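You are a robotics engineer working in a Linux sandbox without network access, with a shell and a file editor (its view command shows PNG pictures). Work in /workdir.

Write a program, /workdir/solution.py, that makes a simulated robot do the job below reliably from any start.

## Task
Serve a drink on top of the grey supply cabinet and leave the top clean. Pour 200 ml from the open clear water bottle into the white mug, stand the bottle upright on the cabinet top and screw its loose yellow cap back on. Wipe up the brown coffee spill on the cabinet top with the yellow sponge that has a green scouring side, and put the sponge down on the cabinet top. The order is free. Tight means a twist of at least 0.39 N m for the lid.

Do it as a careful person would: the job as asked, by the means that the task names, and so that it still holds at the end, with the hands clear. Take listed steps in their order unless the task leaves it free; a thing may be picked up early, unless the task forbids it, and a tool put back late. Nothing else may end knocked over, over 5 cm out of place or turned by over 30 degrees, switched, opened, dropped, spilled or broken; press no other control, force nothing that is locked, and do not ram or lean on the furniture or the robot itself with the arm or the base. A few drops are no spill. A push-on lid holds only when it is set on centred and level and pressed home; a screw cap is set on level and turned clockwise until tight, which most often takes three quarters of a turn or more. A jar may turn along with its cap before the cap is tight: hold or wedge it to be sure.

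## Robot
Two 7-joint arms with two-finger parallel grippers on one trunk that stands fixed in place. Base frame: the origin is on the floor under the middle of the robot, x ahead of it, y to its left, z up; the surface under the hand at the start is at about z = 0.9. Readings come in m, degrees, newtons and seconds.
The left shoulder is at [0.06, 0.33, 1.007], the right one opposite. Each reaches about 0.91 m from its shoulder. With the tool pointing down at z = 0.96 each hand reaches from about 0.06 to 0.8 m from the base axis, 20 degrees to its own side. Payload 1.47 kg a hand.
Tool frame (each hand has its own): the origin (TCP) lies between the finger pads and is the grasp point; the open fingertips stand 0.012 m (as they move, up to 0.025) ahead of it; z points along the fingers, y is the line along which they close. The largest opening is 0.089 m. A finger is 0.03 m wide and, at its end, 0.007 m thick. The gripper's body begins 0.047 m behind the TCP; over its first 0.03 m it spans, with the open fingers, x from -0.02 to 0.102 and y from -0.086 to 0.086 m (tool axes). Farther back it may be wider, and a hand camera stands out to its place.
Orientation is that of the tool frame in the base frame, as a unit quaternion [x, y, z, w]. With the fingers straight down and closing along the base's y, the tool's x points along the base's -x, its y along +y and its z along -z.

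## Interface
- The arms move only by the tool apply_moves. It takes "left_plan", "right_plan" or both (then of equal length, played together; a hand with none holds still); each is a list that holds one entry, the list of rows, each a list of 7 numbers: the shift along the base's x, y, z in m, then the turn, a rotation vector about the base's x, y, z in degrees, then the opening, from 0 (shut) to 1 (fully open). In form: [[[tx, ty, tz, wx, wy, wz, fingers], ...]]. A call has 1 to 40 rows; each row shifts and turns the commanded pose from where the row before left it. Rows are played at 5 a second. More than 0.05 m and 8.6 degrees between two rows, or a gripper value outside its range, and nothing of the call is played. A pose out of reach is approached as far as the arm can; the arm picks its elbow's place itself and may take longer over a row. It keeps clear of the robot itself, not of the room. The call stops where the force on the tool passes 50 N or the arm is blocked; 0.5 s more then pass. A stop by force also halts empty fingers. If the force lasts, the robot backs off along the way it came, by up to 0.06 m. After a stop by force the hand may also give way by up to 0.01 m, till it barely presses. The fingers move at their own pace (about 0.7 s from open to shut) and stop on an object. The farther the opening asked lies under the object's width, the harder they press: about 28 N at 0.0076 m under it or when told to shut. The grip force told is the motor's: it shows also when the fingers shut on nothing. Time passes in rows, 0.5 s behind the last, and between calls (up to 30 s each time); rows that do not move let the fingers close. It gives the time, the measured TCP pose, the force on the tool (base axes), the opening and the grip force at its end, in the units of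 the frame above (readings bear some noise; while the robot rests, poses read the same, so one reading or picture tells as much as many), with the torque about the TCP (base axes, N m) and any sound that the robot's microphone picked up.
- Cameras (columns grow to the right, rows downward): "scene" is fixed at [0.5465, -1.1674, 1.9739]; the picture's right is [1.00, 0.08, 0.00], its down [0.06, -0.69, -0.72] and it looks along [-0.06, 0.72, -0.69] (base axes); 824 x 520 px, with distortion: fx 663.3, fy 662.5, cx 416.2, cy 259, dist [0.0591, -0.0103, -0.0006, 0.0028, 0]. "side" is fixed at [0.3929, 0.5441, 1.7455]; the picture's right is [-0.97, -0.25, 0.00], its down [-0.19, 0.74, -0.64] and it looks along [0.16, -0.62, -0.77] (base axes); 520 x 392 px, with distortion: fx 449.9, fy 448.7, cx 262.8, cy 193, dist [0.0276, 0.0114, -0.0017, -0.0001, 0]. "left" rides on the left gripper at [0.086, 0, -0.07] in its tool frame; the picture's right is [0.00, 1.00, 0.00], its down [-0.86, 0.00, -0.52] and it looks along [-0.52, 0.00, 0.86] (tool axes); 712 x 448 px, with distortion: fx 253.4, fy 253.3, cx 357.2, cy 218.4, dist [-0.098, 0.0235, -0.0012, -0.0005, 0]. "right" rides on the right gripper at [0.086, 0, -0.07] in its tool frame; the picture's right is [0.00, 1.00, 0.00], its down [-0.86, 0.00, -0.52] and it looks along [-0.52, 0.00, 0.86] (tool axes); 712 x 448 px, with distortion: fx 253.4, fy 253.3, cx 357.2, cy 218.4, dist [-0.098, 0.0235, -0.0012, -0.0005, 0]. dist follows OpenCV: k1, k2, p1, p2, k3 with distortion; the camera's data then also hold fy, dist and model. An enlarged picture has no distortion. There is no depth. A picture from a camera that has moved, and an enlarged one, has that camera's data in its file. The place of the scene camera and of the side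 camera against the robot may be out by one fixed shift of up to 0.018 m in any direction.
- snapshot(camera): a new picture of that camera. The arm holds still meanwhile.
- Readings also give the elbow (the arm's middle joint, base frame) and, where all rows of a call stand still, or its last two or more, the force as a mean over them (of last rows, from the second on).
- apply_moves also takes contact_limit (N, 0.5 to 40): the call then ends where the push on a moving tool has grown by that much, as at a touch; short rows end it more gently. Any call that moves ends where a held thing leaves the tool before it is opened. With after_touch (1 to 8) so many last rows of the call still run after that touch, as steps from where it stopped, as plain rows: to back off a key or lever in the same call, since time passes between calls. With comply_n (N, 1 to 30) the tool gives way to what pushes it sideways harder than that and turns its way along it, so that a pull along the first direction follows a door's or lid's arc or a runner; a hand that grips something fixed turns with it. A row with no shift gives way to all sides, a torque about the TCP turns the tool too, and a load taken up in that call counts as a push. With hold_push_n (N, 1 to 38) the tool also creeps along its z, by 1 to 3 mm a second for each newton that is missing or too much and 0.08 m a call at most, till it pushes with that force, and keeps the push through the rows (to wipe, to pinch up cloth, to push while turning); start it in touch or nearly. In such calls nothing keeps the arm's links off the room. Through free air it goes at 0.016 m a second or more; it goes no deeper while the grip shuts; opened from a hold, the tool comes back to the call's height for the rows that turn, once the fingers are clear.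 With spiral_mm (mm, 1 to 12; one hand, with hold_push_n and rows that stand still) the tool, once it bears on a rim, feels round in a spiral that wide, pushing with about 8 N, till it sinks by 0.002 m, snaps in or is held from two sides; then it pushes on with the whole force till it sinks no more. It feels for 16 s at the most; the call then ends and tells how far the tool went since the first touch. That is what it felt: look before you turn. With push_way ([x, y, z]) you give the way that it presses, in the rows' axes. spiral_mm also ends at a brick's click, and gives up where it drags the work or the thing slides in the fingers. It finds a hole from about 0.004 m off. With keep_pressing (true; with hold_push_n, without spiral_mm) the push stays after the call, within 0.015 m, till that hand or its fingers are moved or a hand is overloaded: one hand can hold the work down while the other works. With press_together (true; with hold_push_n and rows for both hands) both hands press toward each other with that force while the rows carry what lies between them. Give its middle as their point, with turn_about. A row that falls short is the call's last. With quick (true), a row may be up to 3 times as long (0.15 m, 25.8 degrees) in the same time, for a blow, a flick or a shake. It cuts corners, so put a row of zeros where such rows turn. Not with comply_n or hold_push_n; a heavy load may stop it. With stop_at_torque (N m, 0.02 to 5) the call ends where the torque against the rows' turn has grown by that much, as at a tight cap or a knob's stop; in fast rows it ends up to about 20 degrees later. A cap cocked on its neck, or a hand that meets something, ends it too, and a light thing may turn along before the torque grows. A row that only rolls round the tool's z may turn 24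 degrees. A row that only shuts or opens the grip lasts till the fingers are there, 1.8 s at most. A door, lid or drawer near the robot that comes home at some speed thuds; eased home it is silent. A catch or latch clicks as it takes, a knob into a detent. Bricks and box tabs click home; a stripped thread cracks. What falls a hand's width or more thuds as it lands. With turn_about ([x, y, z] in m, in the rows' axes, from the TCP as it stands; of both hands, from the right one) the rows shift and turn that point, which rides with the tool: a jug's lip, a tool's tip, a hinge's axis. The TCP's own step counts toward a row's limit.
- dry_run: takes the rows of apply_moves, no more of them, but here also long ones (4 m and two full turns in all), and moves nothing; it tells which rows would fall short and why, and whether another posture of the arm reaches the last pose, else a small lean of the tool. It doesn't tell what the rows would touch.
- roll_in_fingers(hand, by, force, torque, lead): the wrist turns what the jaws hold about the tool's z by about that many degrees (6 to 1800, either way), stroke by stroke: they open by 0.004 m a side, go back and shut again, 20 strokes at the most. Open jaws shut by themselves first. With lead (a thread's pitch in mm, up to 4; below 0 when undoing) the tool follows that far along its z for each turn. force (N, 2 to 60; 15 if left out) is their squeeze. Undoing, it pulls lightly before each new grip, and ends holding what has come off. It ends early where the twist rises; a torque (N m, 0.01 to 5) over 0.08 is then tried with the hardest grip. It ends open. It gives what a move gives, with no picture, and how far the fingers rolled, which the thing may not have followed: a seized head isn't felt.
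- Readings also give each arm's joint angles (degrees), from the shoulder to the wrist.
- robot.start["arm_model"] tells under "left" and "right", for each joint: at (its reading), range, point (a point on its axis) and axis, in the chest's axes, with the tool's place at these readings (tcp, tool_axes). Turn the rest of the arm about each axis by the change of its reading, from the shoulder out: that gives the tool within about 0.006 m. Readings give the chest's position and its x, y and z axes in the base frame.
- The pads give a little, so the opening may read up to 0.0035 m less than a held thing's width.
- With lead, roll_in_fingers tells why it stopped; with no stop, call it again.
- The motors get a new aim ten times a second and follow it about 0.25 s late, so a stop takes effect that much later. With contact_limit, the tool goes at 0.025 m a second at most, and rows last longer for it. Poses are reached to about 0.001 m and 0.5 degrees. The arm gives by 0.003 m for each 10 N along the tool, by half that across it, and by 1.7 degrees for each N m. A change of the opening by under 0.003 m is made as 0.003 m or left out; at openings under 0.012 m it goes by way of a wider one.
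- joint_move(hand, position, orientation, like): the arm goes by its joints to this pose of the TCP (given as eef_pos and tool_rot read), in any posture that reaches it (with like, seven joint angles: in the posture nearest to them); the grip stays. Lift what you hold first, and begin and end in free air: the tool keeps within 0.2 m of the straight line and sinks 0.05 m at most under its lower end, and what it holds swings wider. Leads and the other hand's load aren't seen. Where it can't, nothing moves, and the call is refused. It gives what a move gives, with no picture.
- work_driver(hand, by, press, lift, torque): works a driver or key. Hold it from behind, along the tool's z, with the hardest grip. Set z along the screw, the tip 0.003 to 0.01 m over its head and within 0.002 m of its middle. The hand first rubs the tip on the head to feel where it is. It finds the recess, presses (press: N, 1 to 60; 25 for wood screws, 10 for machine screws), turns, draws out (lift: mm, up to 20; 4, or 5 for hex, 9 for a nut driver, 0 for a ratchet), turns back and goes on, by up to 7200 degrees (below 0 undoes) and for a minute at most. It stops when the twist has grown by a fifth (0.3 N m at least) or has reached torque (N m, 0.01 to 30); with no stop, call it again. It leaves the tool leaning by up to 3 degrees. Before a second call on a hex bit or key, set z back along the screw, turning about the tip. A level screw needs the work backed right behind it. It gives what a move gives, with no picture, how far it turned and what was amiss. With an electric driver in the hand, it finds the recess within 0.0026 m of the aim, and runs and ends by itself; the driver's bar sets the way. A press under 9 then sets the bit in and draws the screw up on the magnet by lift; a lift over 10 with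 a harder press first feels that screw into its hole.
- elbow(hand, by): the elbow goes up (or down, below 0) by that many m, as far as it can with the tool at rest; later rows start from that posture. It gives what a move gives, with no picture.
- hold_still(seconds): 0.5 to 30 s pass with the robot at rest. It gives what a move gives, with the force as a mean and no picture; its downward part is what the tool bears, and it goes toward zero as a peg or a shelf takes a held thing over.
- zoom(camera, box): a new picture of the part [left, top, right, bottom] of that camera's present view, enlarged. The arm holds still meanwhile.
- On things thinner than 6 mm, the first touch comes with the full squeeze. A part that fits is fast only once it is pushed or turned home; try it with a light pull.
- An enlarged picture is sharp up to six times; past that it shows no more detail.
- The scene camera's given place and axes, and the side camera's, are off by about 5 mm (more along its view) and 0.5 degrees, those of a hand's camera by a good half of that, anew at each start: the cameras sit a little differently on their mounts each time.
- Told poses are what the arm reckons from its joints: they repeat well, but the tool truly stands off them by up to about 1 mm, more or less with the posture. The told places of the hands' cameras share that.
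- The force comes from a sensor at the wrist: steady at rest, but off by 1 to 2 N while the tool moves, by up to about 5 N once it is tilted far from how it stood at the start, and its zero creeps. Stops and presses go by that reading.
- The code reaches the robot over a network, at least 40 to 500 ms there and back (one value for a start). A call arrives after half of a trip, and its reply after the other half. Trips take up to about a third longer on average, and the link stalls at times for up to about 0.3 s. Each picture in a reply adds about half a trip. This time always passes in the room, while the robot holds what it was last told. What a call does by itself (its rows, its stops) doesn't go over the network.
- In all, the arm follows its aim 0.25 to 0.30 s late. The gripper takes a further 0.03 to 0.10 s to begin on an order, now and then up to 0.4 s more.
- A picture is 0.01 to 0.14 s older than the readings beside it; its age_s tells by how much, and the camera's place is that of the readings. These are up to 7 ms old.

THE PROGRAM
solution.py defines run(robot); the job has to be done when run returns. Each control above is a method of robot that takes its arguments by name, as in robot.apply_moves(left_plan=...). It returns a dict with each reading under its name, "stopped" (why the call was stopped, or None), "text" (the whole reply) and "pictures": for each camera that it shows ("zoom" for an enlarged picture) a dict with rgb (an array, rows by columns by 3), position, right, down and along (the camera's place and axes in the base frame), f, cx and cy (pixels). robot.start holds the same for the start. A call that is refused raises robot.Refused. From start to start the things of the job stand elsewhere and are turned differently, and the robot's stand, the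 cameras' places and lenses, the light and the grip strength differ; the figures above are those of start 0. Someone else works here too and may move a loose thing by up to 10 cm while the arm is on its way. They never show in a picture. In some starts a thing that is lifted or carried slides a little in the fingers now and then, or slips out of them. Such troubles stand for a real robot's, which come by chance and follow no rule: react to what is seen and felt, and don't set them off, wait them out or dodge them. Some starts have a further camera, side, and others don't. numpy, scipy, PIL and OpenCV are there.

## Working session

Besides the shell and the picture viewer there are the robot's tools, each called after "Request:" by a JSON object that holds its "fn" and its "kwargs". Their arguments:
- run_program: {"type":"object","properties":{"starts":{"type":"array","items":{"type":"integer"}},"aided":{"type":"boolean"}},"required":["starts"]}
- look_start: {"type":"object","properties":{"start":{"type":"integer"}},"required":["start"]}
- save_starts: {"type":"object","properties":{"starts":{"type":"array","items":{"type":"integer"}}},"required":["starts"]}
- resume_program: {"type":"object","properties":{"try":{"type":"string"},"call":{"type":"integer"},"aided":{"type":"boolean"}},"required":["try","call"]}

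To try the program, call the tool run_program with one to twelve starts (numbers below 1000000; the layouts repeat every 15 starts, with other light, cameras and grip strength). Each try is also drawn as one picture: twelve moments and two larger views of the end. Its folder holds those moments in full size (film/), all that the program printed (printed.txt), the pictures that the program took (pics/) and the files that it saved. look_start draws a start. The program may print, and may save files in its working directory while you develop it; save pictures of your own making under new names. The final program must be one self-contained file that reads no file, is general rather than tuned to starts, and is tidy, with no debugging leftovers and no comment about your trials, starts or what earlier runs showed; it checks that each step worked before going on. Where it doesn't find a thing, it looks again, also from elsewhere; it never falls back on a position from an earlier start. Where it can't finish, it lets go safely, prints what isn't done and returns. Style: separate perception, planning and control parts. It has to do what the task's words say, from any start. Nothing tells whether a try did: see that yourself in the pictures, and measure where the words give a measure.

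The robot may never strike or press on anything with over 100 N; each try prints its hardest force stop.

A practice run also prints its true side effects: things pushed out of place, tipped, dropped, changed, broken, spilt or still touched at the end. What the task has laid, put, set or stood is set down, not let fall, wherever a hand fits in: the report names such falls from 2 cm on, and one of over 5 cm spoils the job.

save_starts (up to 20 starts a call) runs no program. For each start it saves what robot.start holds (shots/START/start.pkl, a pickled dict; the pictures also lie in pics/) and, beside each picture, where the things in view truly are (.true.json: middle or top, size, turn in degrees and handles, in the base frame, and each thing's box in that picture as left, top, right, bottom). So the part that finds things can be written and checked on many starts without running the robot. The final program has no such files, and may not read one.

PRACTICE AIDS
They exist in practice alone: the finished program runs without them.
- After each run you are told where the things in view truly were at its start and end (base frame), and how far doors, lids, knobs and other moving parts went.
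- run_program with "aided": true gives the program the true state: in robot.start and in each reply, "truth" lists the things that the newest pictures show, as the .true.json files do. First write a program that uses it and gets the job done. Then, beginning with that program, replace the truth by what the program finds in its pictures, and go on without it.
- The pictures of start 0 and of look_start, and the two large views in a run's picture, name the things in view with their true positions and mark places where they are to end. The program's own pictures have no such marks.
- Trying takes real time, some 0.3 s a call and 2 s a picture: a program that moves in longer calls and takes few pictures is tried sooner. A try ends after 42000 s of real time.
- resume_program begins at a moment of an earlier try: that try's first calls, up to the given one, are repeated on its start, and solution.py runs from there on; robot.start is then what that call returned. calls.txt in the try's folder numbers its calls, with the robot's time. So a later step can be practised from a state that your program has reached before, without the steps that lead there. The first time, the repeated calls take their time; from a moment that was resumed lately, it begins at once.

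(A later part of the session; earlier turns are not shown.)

View /workdir/view/a.png

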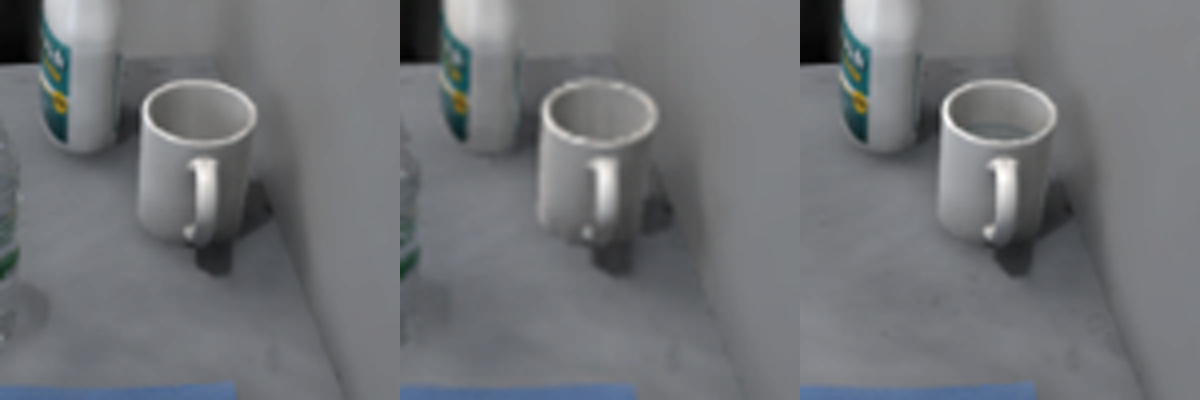

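```bash
cd /workdir; cmp solution.py runs/039_start131/solution.py && echo "same as tested"; grep -n -i -E "open\(|pickle|truth|\.json|imwrite|imread|np\.load|TODO:|trial|debug|start [0-9]|layout|sleep" solution.py; grep -n "print(" solution.py; sed -n 1470,1869p solution.py
```

```text
same as tested
737:    trials, steps = np.array(combinations(*axes)), np.array([axis[1] - axis[0] for axis in axes])
738:    contrast = yellow(trials, [-0.0006, 0.0012], slice(None, None, 2)).mean(2) @ [1, -1]
741:    start = trials[:, np.argmax(contrast)]
1632:                print(f"Trouble in {purpose}: {trouble}.")
1866:        print(f"Not done: {', '.join(undone)}.")
1868:        print(f"Done: the top is clean, the mug holds {job.water.served:.0f} ml, "
        """Corrects the grip by how the load has slid since it was taken. Returns how far at the pads, and its turn."""
        hand, (first, mark) = self.hands[name], self.marks[name]
        if mark is None:
            return 0.0, 0.0
        if hand.load == "bottle":
            grip = measure_held_bottle(self.body.look(name), hand.pose @ shift(mark), hand.grip)
        else:
            now = self.cap_mark(name, hand.pose @ first)
            grip = None if now is None else slid(first, 0.0, now - mark)
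        if grip is None:
            return np.inf, 0.0
        spheres, noise = SPHERES[hand.load], 0.002 if hand.load == "bottle" else 0.0005
        if length(placed(grip, spheres) - placed(hand.grip, spheres)).max() > noise:
            hand.grip = grip
        return length(origin(hand.grip @ inverse(first))), length(rotation_between(first, hand.grip))

    def pick_up(self, name, thing):
        """Lifts a thing off the top. Returns its grams, if it is the bottle."""
        self.grasp(name, thing)
        self.body.move(name, raised(self.hands[name].pose, 0.04), step=0.01)
        grams = self.body.weigh(name) - self.tare if thing == "bottle" else None
        if grams is not None and grams < 2 * BOTTLE_GRAMS:
            self.let_go(name)
            raise Trouble("the bottle slid back onto the top")
        return grams

    def set_down(self, name, wish):
        """Stands the load on a free place of the top, lets go and draws back."""
        hand = self.hands[name]
        thing = hand.load
        for _ in range(5):
            self.follow_slip(name)
            grip = hand.grip
            plan = self.start_on(name, self.planner.placings(name, wish), f"a place for the {thing}")
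            try:
                self.make_sure_nothing_moved()
            except Trouble:
                self.survey()
                continue
            self.follow_slip(name)
            if hand.grip is not grip:
                continue
            self.body.move(name, raised(plan.way[1], 0.025), step=0.01)
            touched = np.isfinite(self.body.lower(name, plan.way[1], 0.012, 3.5))
            self.follow_slip(name)
            if touched and length(rotation_between(grip, hand.grip)) < 3:
                return self.let_go(name)
            self.body.move(name, plan.way[0], step=0.01)
        raise Trouble(f"the {thing} did not come to stand on the top")

    def let_go(self, name):
        hand = self.hands[name]
        pose, thing = hand.pose @ hand.grip, hand.load
        self.scene.things[thing] = standing(*origin(pose)[:2], bearing(pose[:3, 0]) * (thing == "sponge"))
        hand.load = None
        self.body.set_opening(name, RELEASE_OPENING[thing])
        self.body.move(name, hand.pose @ shift(-0.09 * Z), step=0.015)

    def relocate(self, name, thing, wish):
        self.park(OTHER[name])
        self.pick_up(name, thing)
        self.set_down(name, wish)


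class Pouring:
    """One hand tilts the bottle over the mug, while the other hand's camera reads the level."""

    def __init__(self, handling, water, name, watcher):
        self.handling, self.body, self.water = handling, handling.body, water
        self.name, self.watcher = name, watcher
        self.tilt, self.last_tilt = 0.0, water.tilt_for(3, min(SERVING - water.served + 110, water.kept - 40))
        self.grip, self.plan = handling.hands[name].grip, None

    def carry_out(self):
        handling, planner, water = self.handling, self.handling.planner, self.water
        self.plan = handling.start_on(self.name, planner.pours(self.name, self.last_tilt), "the mug")
        watches = planner.watches(self.watcher, planner.swept(self.name, self.plan.way[:-1]))
        handling.start_on(self.watcher, watches, "a view into the mug")
        handling.make_sure_nothing_moved()
        self.follow_slip()
        try:
            self.tilt_to(max(water.tilt_for(0, -50) - 5, 45), 4.0)
            for _ in range(3):
                self.follow_slip()
                water.served = handling.read_level(self.watcher, water.served - 60, water.served + 40) or water.served
                if water.served > SERVING - 0.7 * SERVING_SLACK:
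                    break
                self.tilt_to(max(water.tilt_for(0, -25), 50), 1.5)
                self.stream()
                self.tilt_to(max(water.tilt_for(0, -50) - 5, 45), 4.0)
                self.body.wait(8)
        finally:
            if self.body.holds(self.name, "bottle"):
                self.tilt_to(0.0, 4.0)

    def stream(self):
        """Keeps up a steady stream that thins as the mug fills, and returns when what is under way will do."""
        water, clock, period, least = self.water, self.body.time, 2.0, self.water.served - 10
        for _ in range(40):
            missing, flow = SERVING - water.served, water.flow(self.tilt)
            if missing < 1.5 + 1.25 * period * flow or (self.tilt >= self.last_tilt and flow < 1.5):
                break
            flow, before = np.clip(missing / 6, 3.0, 10.0), self.tilt
            self.tilt_to(min(water.tilt_for(flow, 2 * flow), self.tilt + 3, self.last_tilt), 0.6)
            clock, period = self.body.time, self.body.time - clock
            water.run(np.r_[np.linspace(before, self.tilt, 6), [self.tilt] * 3], period)
            level = self.handling.read_level(self.watcher, least, water.served + 50)
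            if level is not None:
                water.correct(level - SWELL)
                least = level - 15
            self.follow_slip()

    def tilt_to(self, goal, swing):
        tilts = np.linspace(self.tilt, goal, int(abs(goal - self.tilt) / swing) + 2)[1:]
        mug, self.tilt = origin(self.handling.scene.things["mug"]), goal
        self.body.move(self.name, *pouring_pose(mug, self.grip, tilts, **self.plan.choice), step=0.03)

    def follow_slip(self):
        slide, pivot = self.handling.follow_slip(self.name)
        if slide > 0.012 or pivot > 10:
            raise Trouble("the bottle has slid too far in the fingers")
        self.grip = self.handling.hands[self.name].grip


# ======================================================================================================
# The job
# ======================================================================================================

class Job(Handling):
    """The steps of the job. Each can be begun again after a trouble, and checks its own result."""

    ATTEMPTS = 8

    def __init__(self, robot):
        super().__init__(robot)
        self.water = Water()
        self.wiped = None
        self.cap_on, self.turned, self.twist = False, 0.0, 0.0
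        self.troubled = False

    def carry_out(self):
        """Does the steps, and returns those that are left undone."""
        steps = {
            "wiping up the spill": self.wipe_up,
            "pouring 200 ml": self.serve,
            "screwing the cap on": self.close_bottle,
            "leaving the top in order": self.inspect,
            "clearing the hands": self.free_hands,
        }
        if not self.attempt(self.begin, "looking around"):
            return list(steps)
        return [purpose for purpose, step in steps.items() if not self.attempt(step, purpose)]

    def attempt(self, step, purpose):
        """Does a step, and after a trouble begins it again with free hands. Returns whether it worked."""
        for count in range(self.ATTEMPTS):
            try:
                if self.troubled and self.planner:
                    self.planner.variety = 0.1 * min(count, 3)
                    self.free_hands()
                step()
            except (Trouble, ValueError) as trouble:  # a fit to an odd picture may end in a ValueError
                print(f"Trouble in {purpose}: {trouble}.")
                self.troubled = True
            else:
                self.troubled, self.planner.variety = False, 0.0
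                return True
        return False

    def free_hands(self):
        """Sets down whatever is held, opens the fingers and draws the hands back."""
        troubles = []
        for name in sorted(HANDS, key=lambda name: (not self.may_let_go(name), bool(self.hands[name].load))):
            try:
                if self.may_let_go(name):
                    self.let_go(name)
                elif self.hands[name].load:
                    self.set_down(name, functools.partial(self.planner.resting_costs, name))
                self.park(name)
                self.body.set_opening(name, 1.0)
            except Trouble as trouble:
                troubles.append(trouble)
                if self.hands[name].load in ("cap", "sponge"):
                    with contextlib.suppress(Trouble):
                        self.park(name)
        if troubles:
            raise troubles[0]

    def may_let_go(self, name):
        """Whether this hand has a load that stands on the top or has already left the fingers."""
        hand = self.hands[name]
        if not hand.load:
            return False
        return (hand.pose @ hand.grip)[2, 3] < TOP + 0.004 or not self.body.holds(name, hand.load)

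    def inspect(self):
        """A last look: the things of the job stand on the top, and no coffee shows on it."""
        self.require("bottle", "mug", "sponge")
        if len(self.scene.spill):
            raise Trouble("the top is still stained")

    # Wiping

    def wipe_up(self):
        self.require("sponge")
        if self.wiped is None:
            if not len(self.scene.spill):
                raise Trouble("could not find the spill")
            self.wiped = self.scene.spill
        patch = self.wiped
        for _ in range(3):
            self.clear_around(patch)
            self.park("right")
            place = origin(self.scene.things["sponge"])
            self.pick_up("left", "sponge")
            self.scrub("left", patch)
            self.scene.spill = self.wiped
            self.set_down("left", lambda places: 4 * length(places - place))
            patch = self.remaining_film()
            if not len(patch):
                self.scene.spill = patch
                return
        raise Trouble("the top is still stained")

    def clear_around(self, patch):
        """Moves the bottle and the cap aside if they stand where the wiping hand has to be."""
        nearness = cKDTree(patch)
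        for thing, room in (("bottle", 0.095), ("cap", 0.05)):
            place = origin(self.scene.things[thing]) if thing in self.scene.things else None
            if place is not None and nearness.query(place)[0] < room:
                self.relocate("right", thing, lambda places: 2 * length(places - place)
                              + 2 * ramp(nearness.query(places)[0], room + 0.04, room))

    def scrub(self, name, patch):
        plan = self.start_on(name, self.planner.wipes(name, patch), "the spill")
        self.make_sure_nothing_moved()
        start = plan.way[1]
        self.body.move(name, raised(start, 0.02), step=0.01)
        if not np.isfinite(self.body.lower(name, start, 0.012, 3)):
            raise Trouble("the sponge did not touch the top")
        sunk = self.hands[name].pose[2, 3] - start[2, 3]
        corners = [raised(plan.way[index], sunk) for index in (2, 1, 2, 3, 4, 3, 4, 1) * 2]
        rows = self.body.rows(name, corners, 0.012, 2.0)
        stopped = self.body.play(name, rows, hold_push_n=6, push_way=[0, 0, -1])
        self.body.move(name, raised(self.hands[name].pose, 0.045), step=0.015)
        if stopped:
            raise Trouble(f"the wiping was stopped: {stopped}")

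    def remaining_film(self):
        middle, views = self.wiped.mean(0), []
        for name, aside in (("left", 0.02), ("right", -0.04), ("left", 0.12)):
            self.park(OTHER[name])
            self.travel(name, hand_pose([middle[0], middle[1] + aside, TOP + 0.33], 180))
            views.append(self.body.zoom(name, middle, 0.2))
            film = find_film(views, self.scene, self.wiped)
            if film is not None:
                return film
        raise Trouble("could not see the wiped place")

    # Pouring

    def serve(self):
        if self.water.served < SERVING - SERVING_SLACK:
            self.require("bottle", "mug")
            self.park("left")
            self.water.kept = self.pick_up("right", "bottle") - BOTTLE_GRAMS
            Pouring(self, self.water, "right", "left").carry_out()
            self.park("left")
            self.set_down("right", self.planner.capping_costs)
        self.check_serving("left")

    def check_serving(self, name):
        self.require("mug")
        self.park(OTHER[name])
        views = self.planner.watches(name, [self.hands[OTHER[name]].spheres()])
        for _ in range(3):
            self.start_on(name, views, "a view into the mug")
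            level = self.read_level(name, 40, 300)
            if level is not None:
                self.water.served = level
                break
        else:
            raise Trouble("the water in the mug does not show")
        if level < SERVING - SERVING_SLACK:
            raise Trouble(f"the mug holds only {level:.0f} ml")

    # Capping

    def close_bottle(self):
        self.require("bottle", *(() if self.cap_on else ("cap",)))
        self.cap_on = "cap" not in self.scene.things
        self.bring_within_reach()
        self.calibrate_over_neck("left")
        if not self.cap_on:
            self.pick_up("left", "cap")
        self.travel("left", self.over_neck("left", origin(self.scene.things["bottle"]), CAP_HOVER))
        self.grasp("right", "bottle")
        if self.cap_on:
            self.body.set_opening("left", 0.6)
            around_cap = self.rim_pose("left", "right", CAP_SEAT - BOTTLE_HEIGHT)
            self.body.move("left", around_cap, step=0.005, contact_limit=5)
        else:
            self.set_cap_on("left", "right")
        self.screw_tight("left", "right")

    def bring_within_reach(self):
        """The right hand moves the bottle and the cap if the left one cannot work on them where they stand."""
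        if not np.isfinite(self.planner.capping_costs(origin(self.scene.things["bottle"]))):
            self.relocate("right", "bottle", self.planner.capping_costs)
        self.park("right")
        if not self.cap_on and not any(self.planner.grasps("left", "cap")):
            self.relocate("right", "cap", functools.partial(self.planner.resting_costs, "left"))
            self.park("right")

    def over_neck(self, name, bottle, over_rim, yaw=-60):
        return capping_pose(bottle, bearing(bottle - self.hands[name].arm.shoulder) + yaw, over_rim)

    def calibrate_over_neck(self, name):
        """Measures the neck from opposite sides: the mean is its place, half the difference the camera's bias."""
        bottle, feet = origin(self.scene.things["bottle"]), []
        self.bias[name] = np.zeros(3)
        for yaws in ((-120,), (-30, 60)):
            for yaw in yaws:
                self.travel(name, self.over_neck(name, bottle, CAP_HOVER, yaw))
            feet.append(self.sight_from_above(name, "bottle", self.scene.things["bottle"]))
            if feet[-1] is None:
                raise Trouble("the bottle is not under the hand")
        bias = self.hands[name].pose[:3, :3].T @ (feet[1] - feet[0]) / 2
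        if length(bias) > 0.01:
            raise Trouble("the bottle is not where it was")
        self.bias[name] = bias
        self.scene.things["bottle"] = standing(*np.mean(feet, 0)[:2])

    def rim_pose(self, name, holder, over_rim):
        """The pose that has the cap that high over the rim of the held bottle, as the capping hand sees it."""
        hand, holding = self.hands[name], self.hands[holder]
        foot = self.sight_from_above(name, "bottle", holding.pose @ holding.grip, 0.012)
        if foot is None:
            raise Trouble("the neck does not show under the hand")
        offset = hand.pose[:3, :3] @ (origin(hand.grip) - CAP_GRIP_HEIGHT * Z) if hand.load else 0
        return self.over_neck(name, foot - offset, over_rim)

    def cap_gap(self, holder, felt=False):
        bottle = self.hands[holder].pose @ self.hands[holder].grip
        return measure_cap_gap(self.zoom_on_ring(holder, bottle), bottle, felt)

    def set_cap_on(self, name, holder):
        """Lowers the cap at one aim after another. It is let go once it is felt or seen to be below the rim."""
        hand = self.hands[name]
        if self.follow_slip(name)[0] > 0.0025:
            raise Trouble("the cap has slid in the fingers")
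        rim, misses, highest = self.rim_pose(name, holder, 0.0), [], -np.inf
        self.body.move(name, raised(rim, 0.008), step=0.01)
        for _ in range(14):
            aim = shift(next_aim(misses)) @ rim
            self.body.move(name, raised(aim, 0.004), step=0.002)
            height = self.body.lower(name, aim, 0.012, 3, step=0.0015)
            if not np.isfinite(height):
                break
            highest = max(highest, height)
            if height < highest - 0.0045 or (height < -0.003 and self.cap_gap(holder) < CAP_GAP_SET):
                hand.load, self.cap_on, self.turned = None, True, 0.0
                return self.body.set_opening(name, 0.45)
            misses.append((origin(hand.pose) - origin(rim)) * (X + Y))
            self.body.move(name, raised(hand.pose, 0.004 - height), step=0.002)
        self.body.move(name, raised(rim, CAP_HOVER), step=0.01)
        raise Trouble("the cap did not go over the neck")

    def screw_tight(self, name, holder):
        hand = self.hands[name]
        for _ in range(2):
            angle, self.twist = self.body.roll(name, 720)
            self.turned += angle
            if self.twist > 1.2 * CAP_TORQUE:
                break
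        if self.twist and self.turned < 100:
            self.body.roll(name, -540)
            if self.body.holds(name, "cap"):
                hand.load, self.cap_on = "cap", False
            self.body.move(name, raised(hand.pose, CAP_HOVER), step=0.005)
            raise Trouble("the cap jammed before it was screwed down")
        self.body.set_opening(name, 0.6)
        self.body.move(name, raised(hand.pose, CAP_HOVER), step=0.01)
        tight = self.twist >= CAP_TORQUE
        gap = self.cap_gap(holder, felt=tight)
        self.cap_on = tight or gap < CAP_GAP_SET
        if not tight or gap > CAP_GAP_HOME:
            raise Trouble("the cap is not down on the neck" if tight else "the cap did not come tight")
        self.park(name)
        self.let_go(holder)


def run(robot):
    job = Job(robot)
    undone = job.carry_out()
    if undone:
        print(f"Not done: {', '.join(undone)}.")
    else:
        print(f"Done: the top is clean, the mug holds {job.water.served:.0f} ml, "
              f"and the cap came tight at {job.twist:.2f} N m after {job.turned:.0f} degrees.")
```

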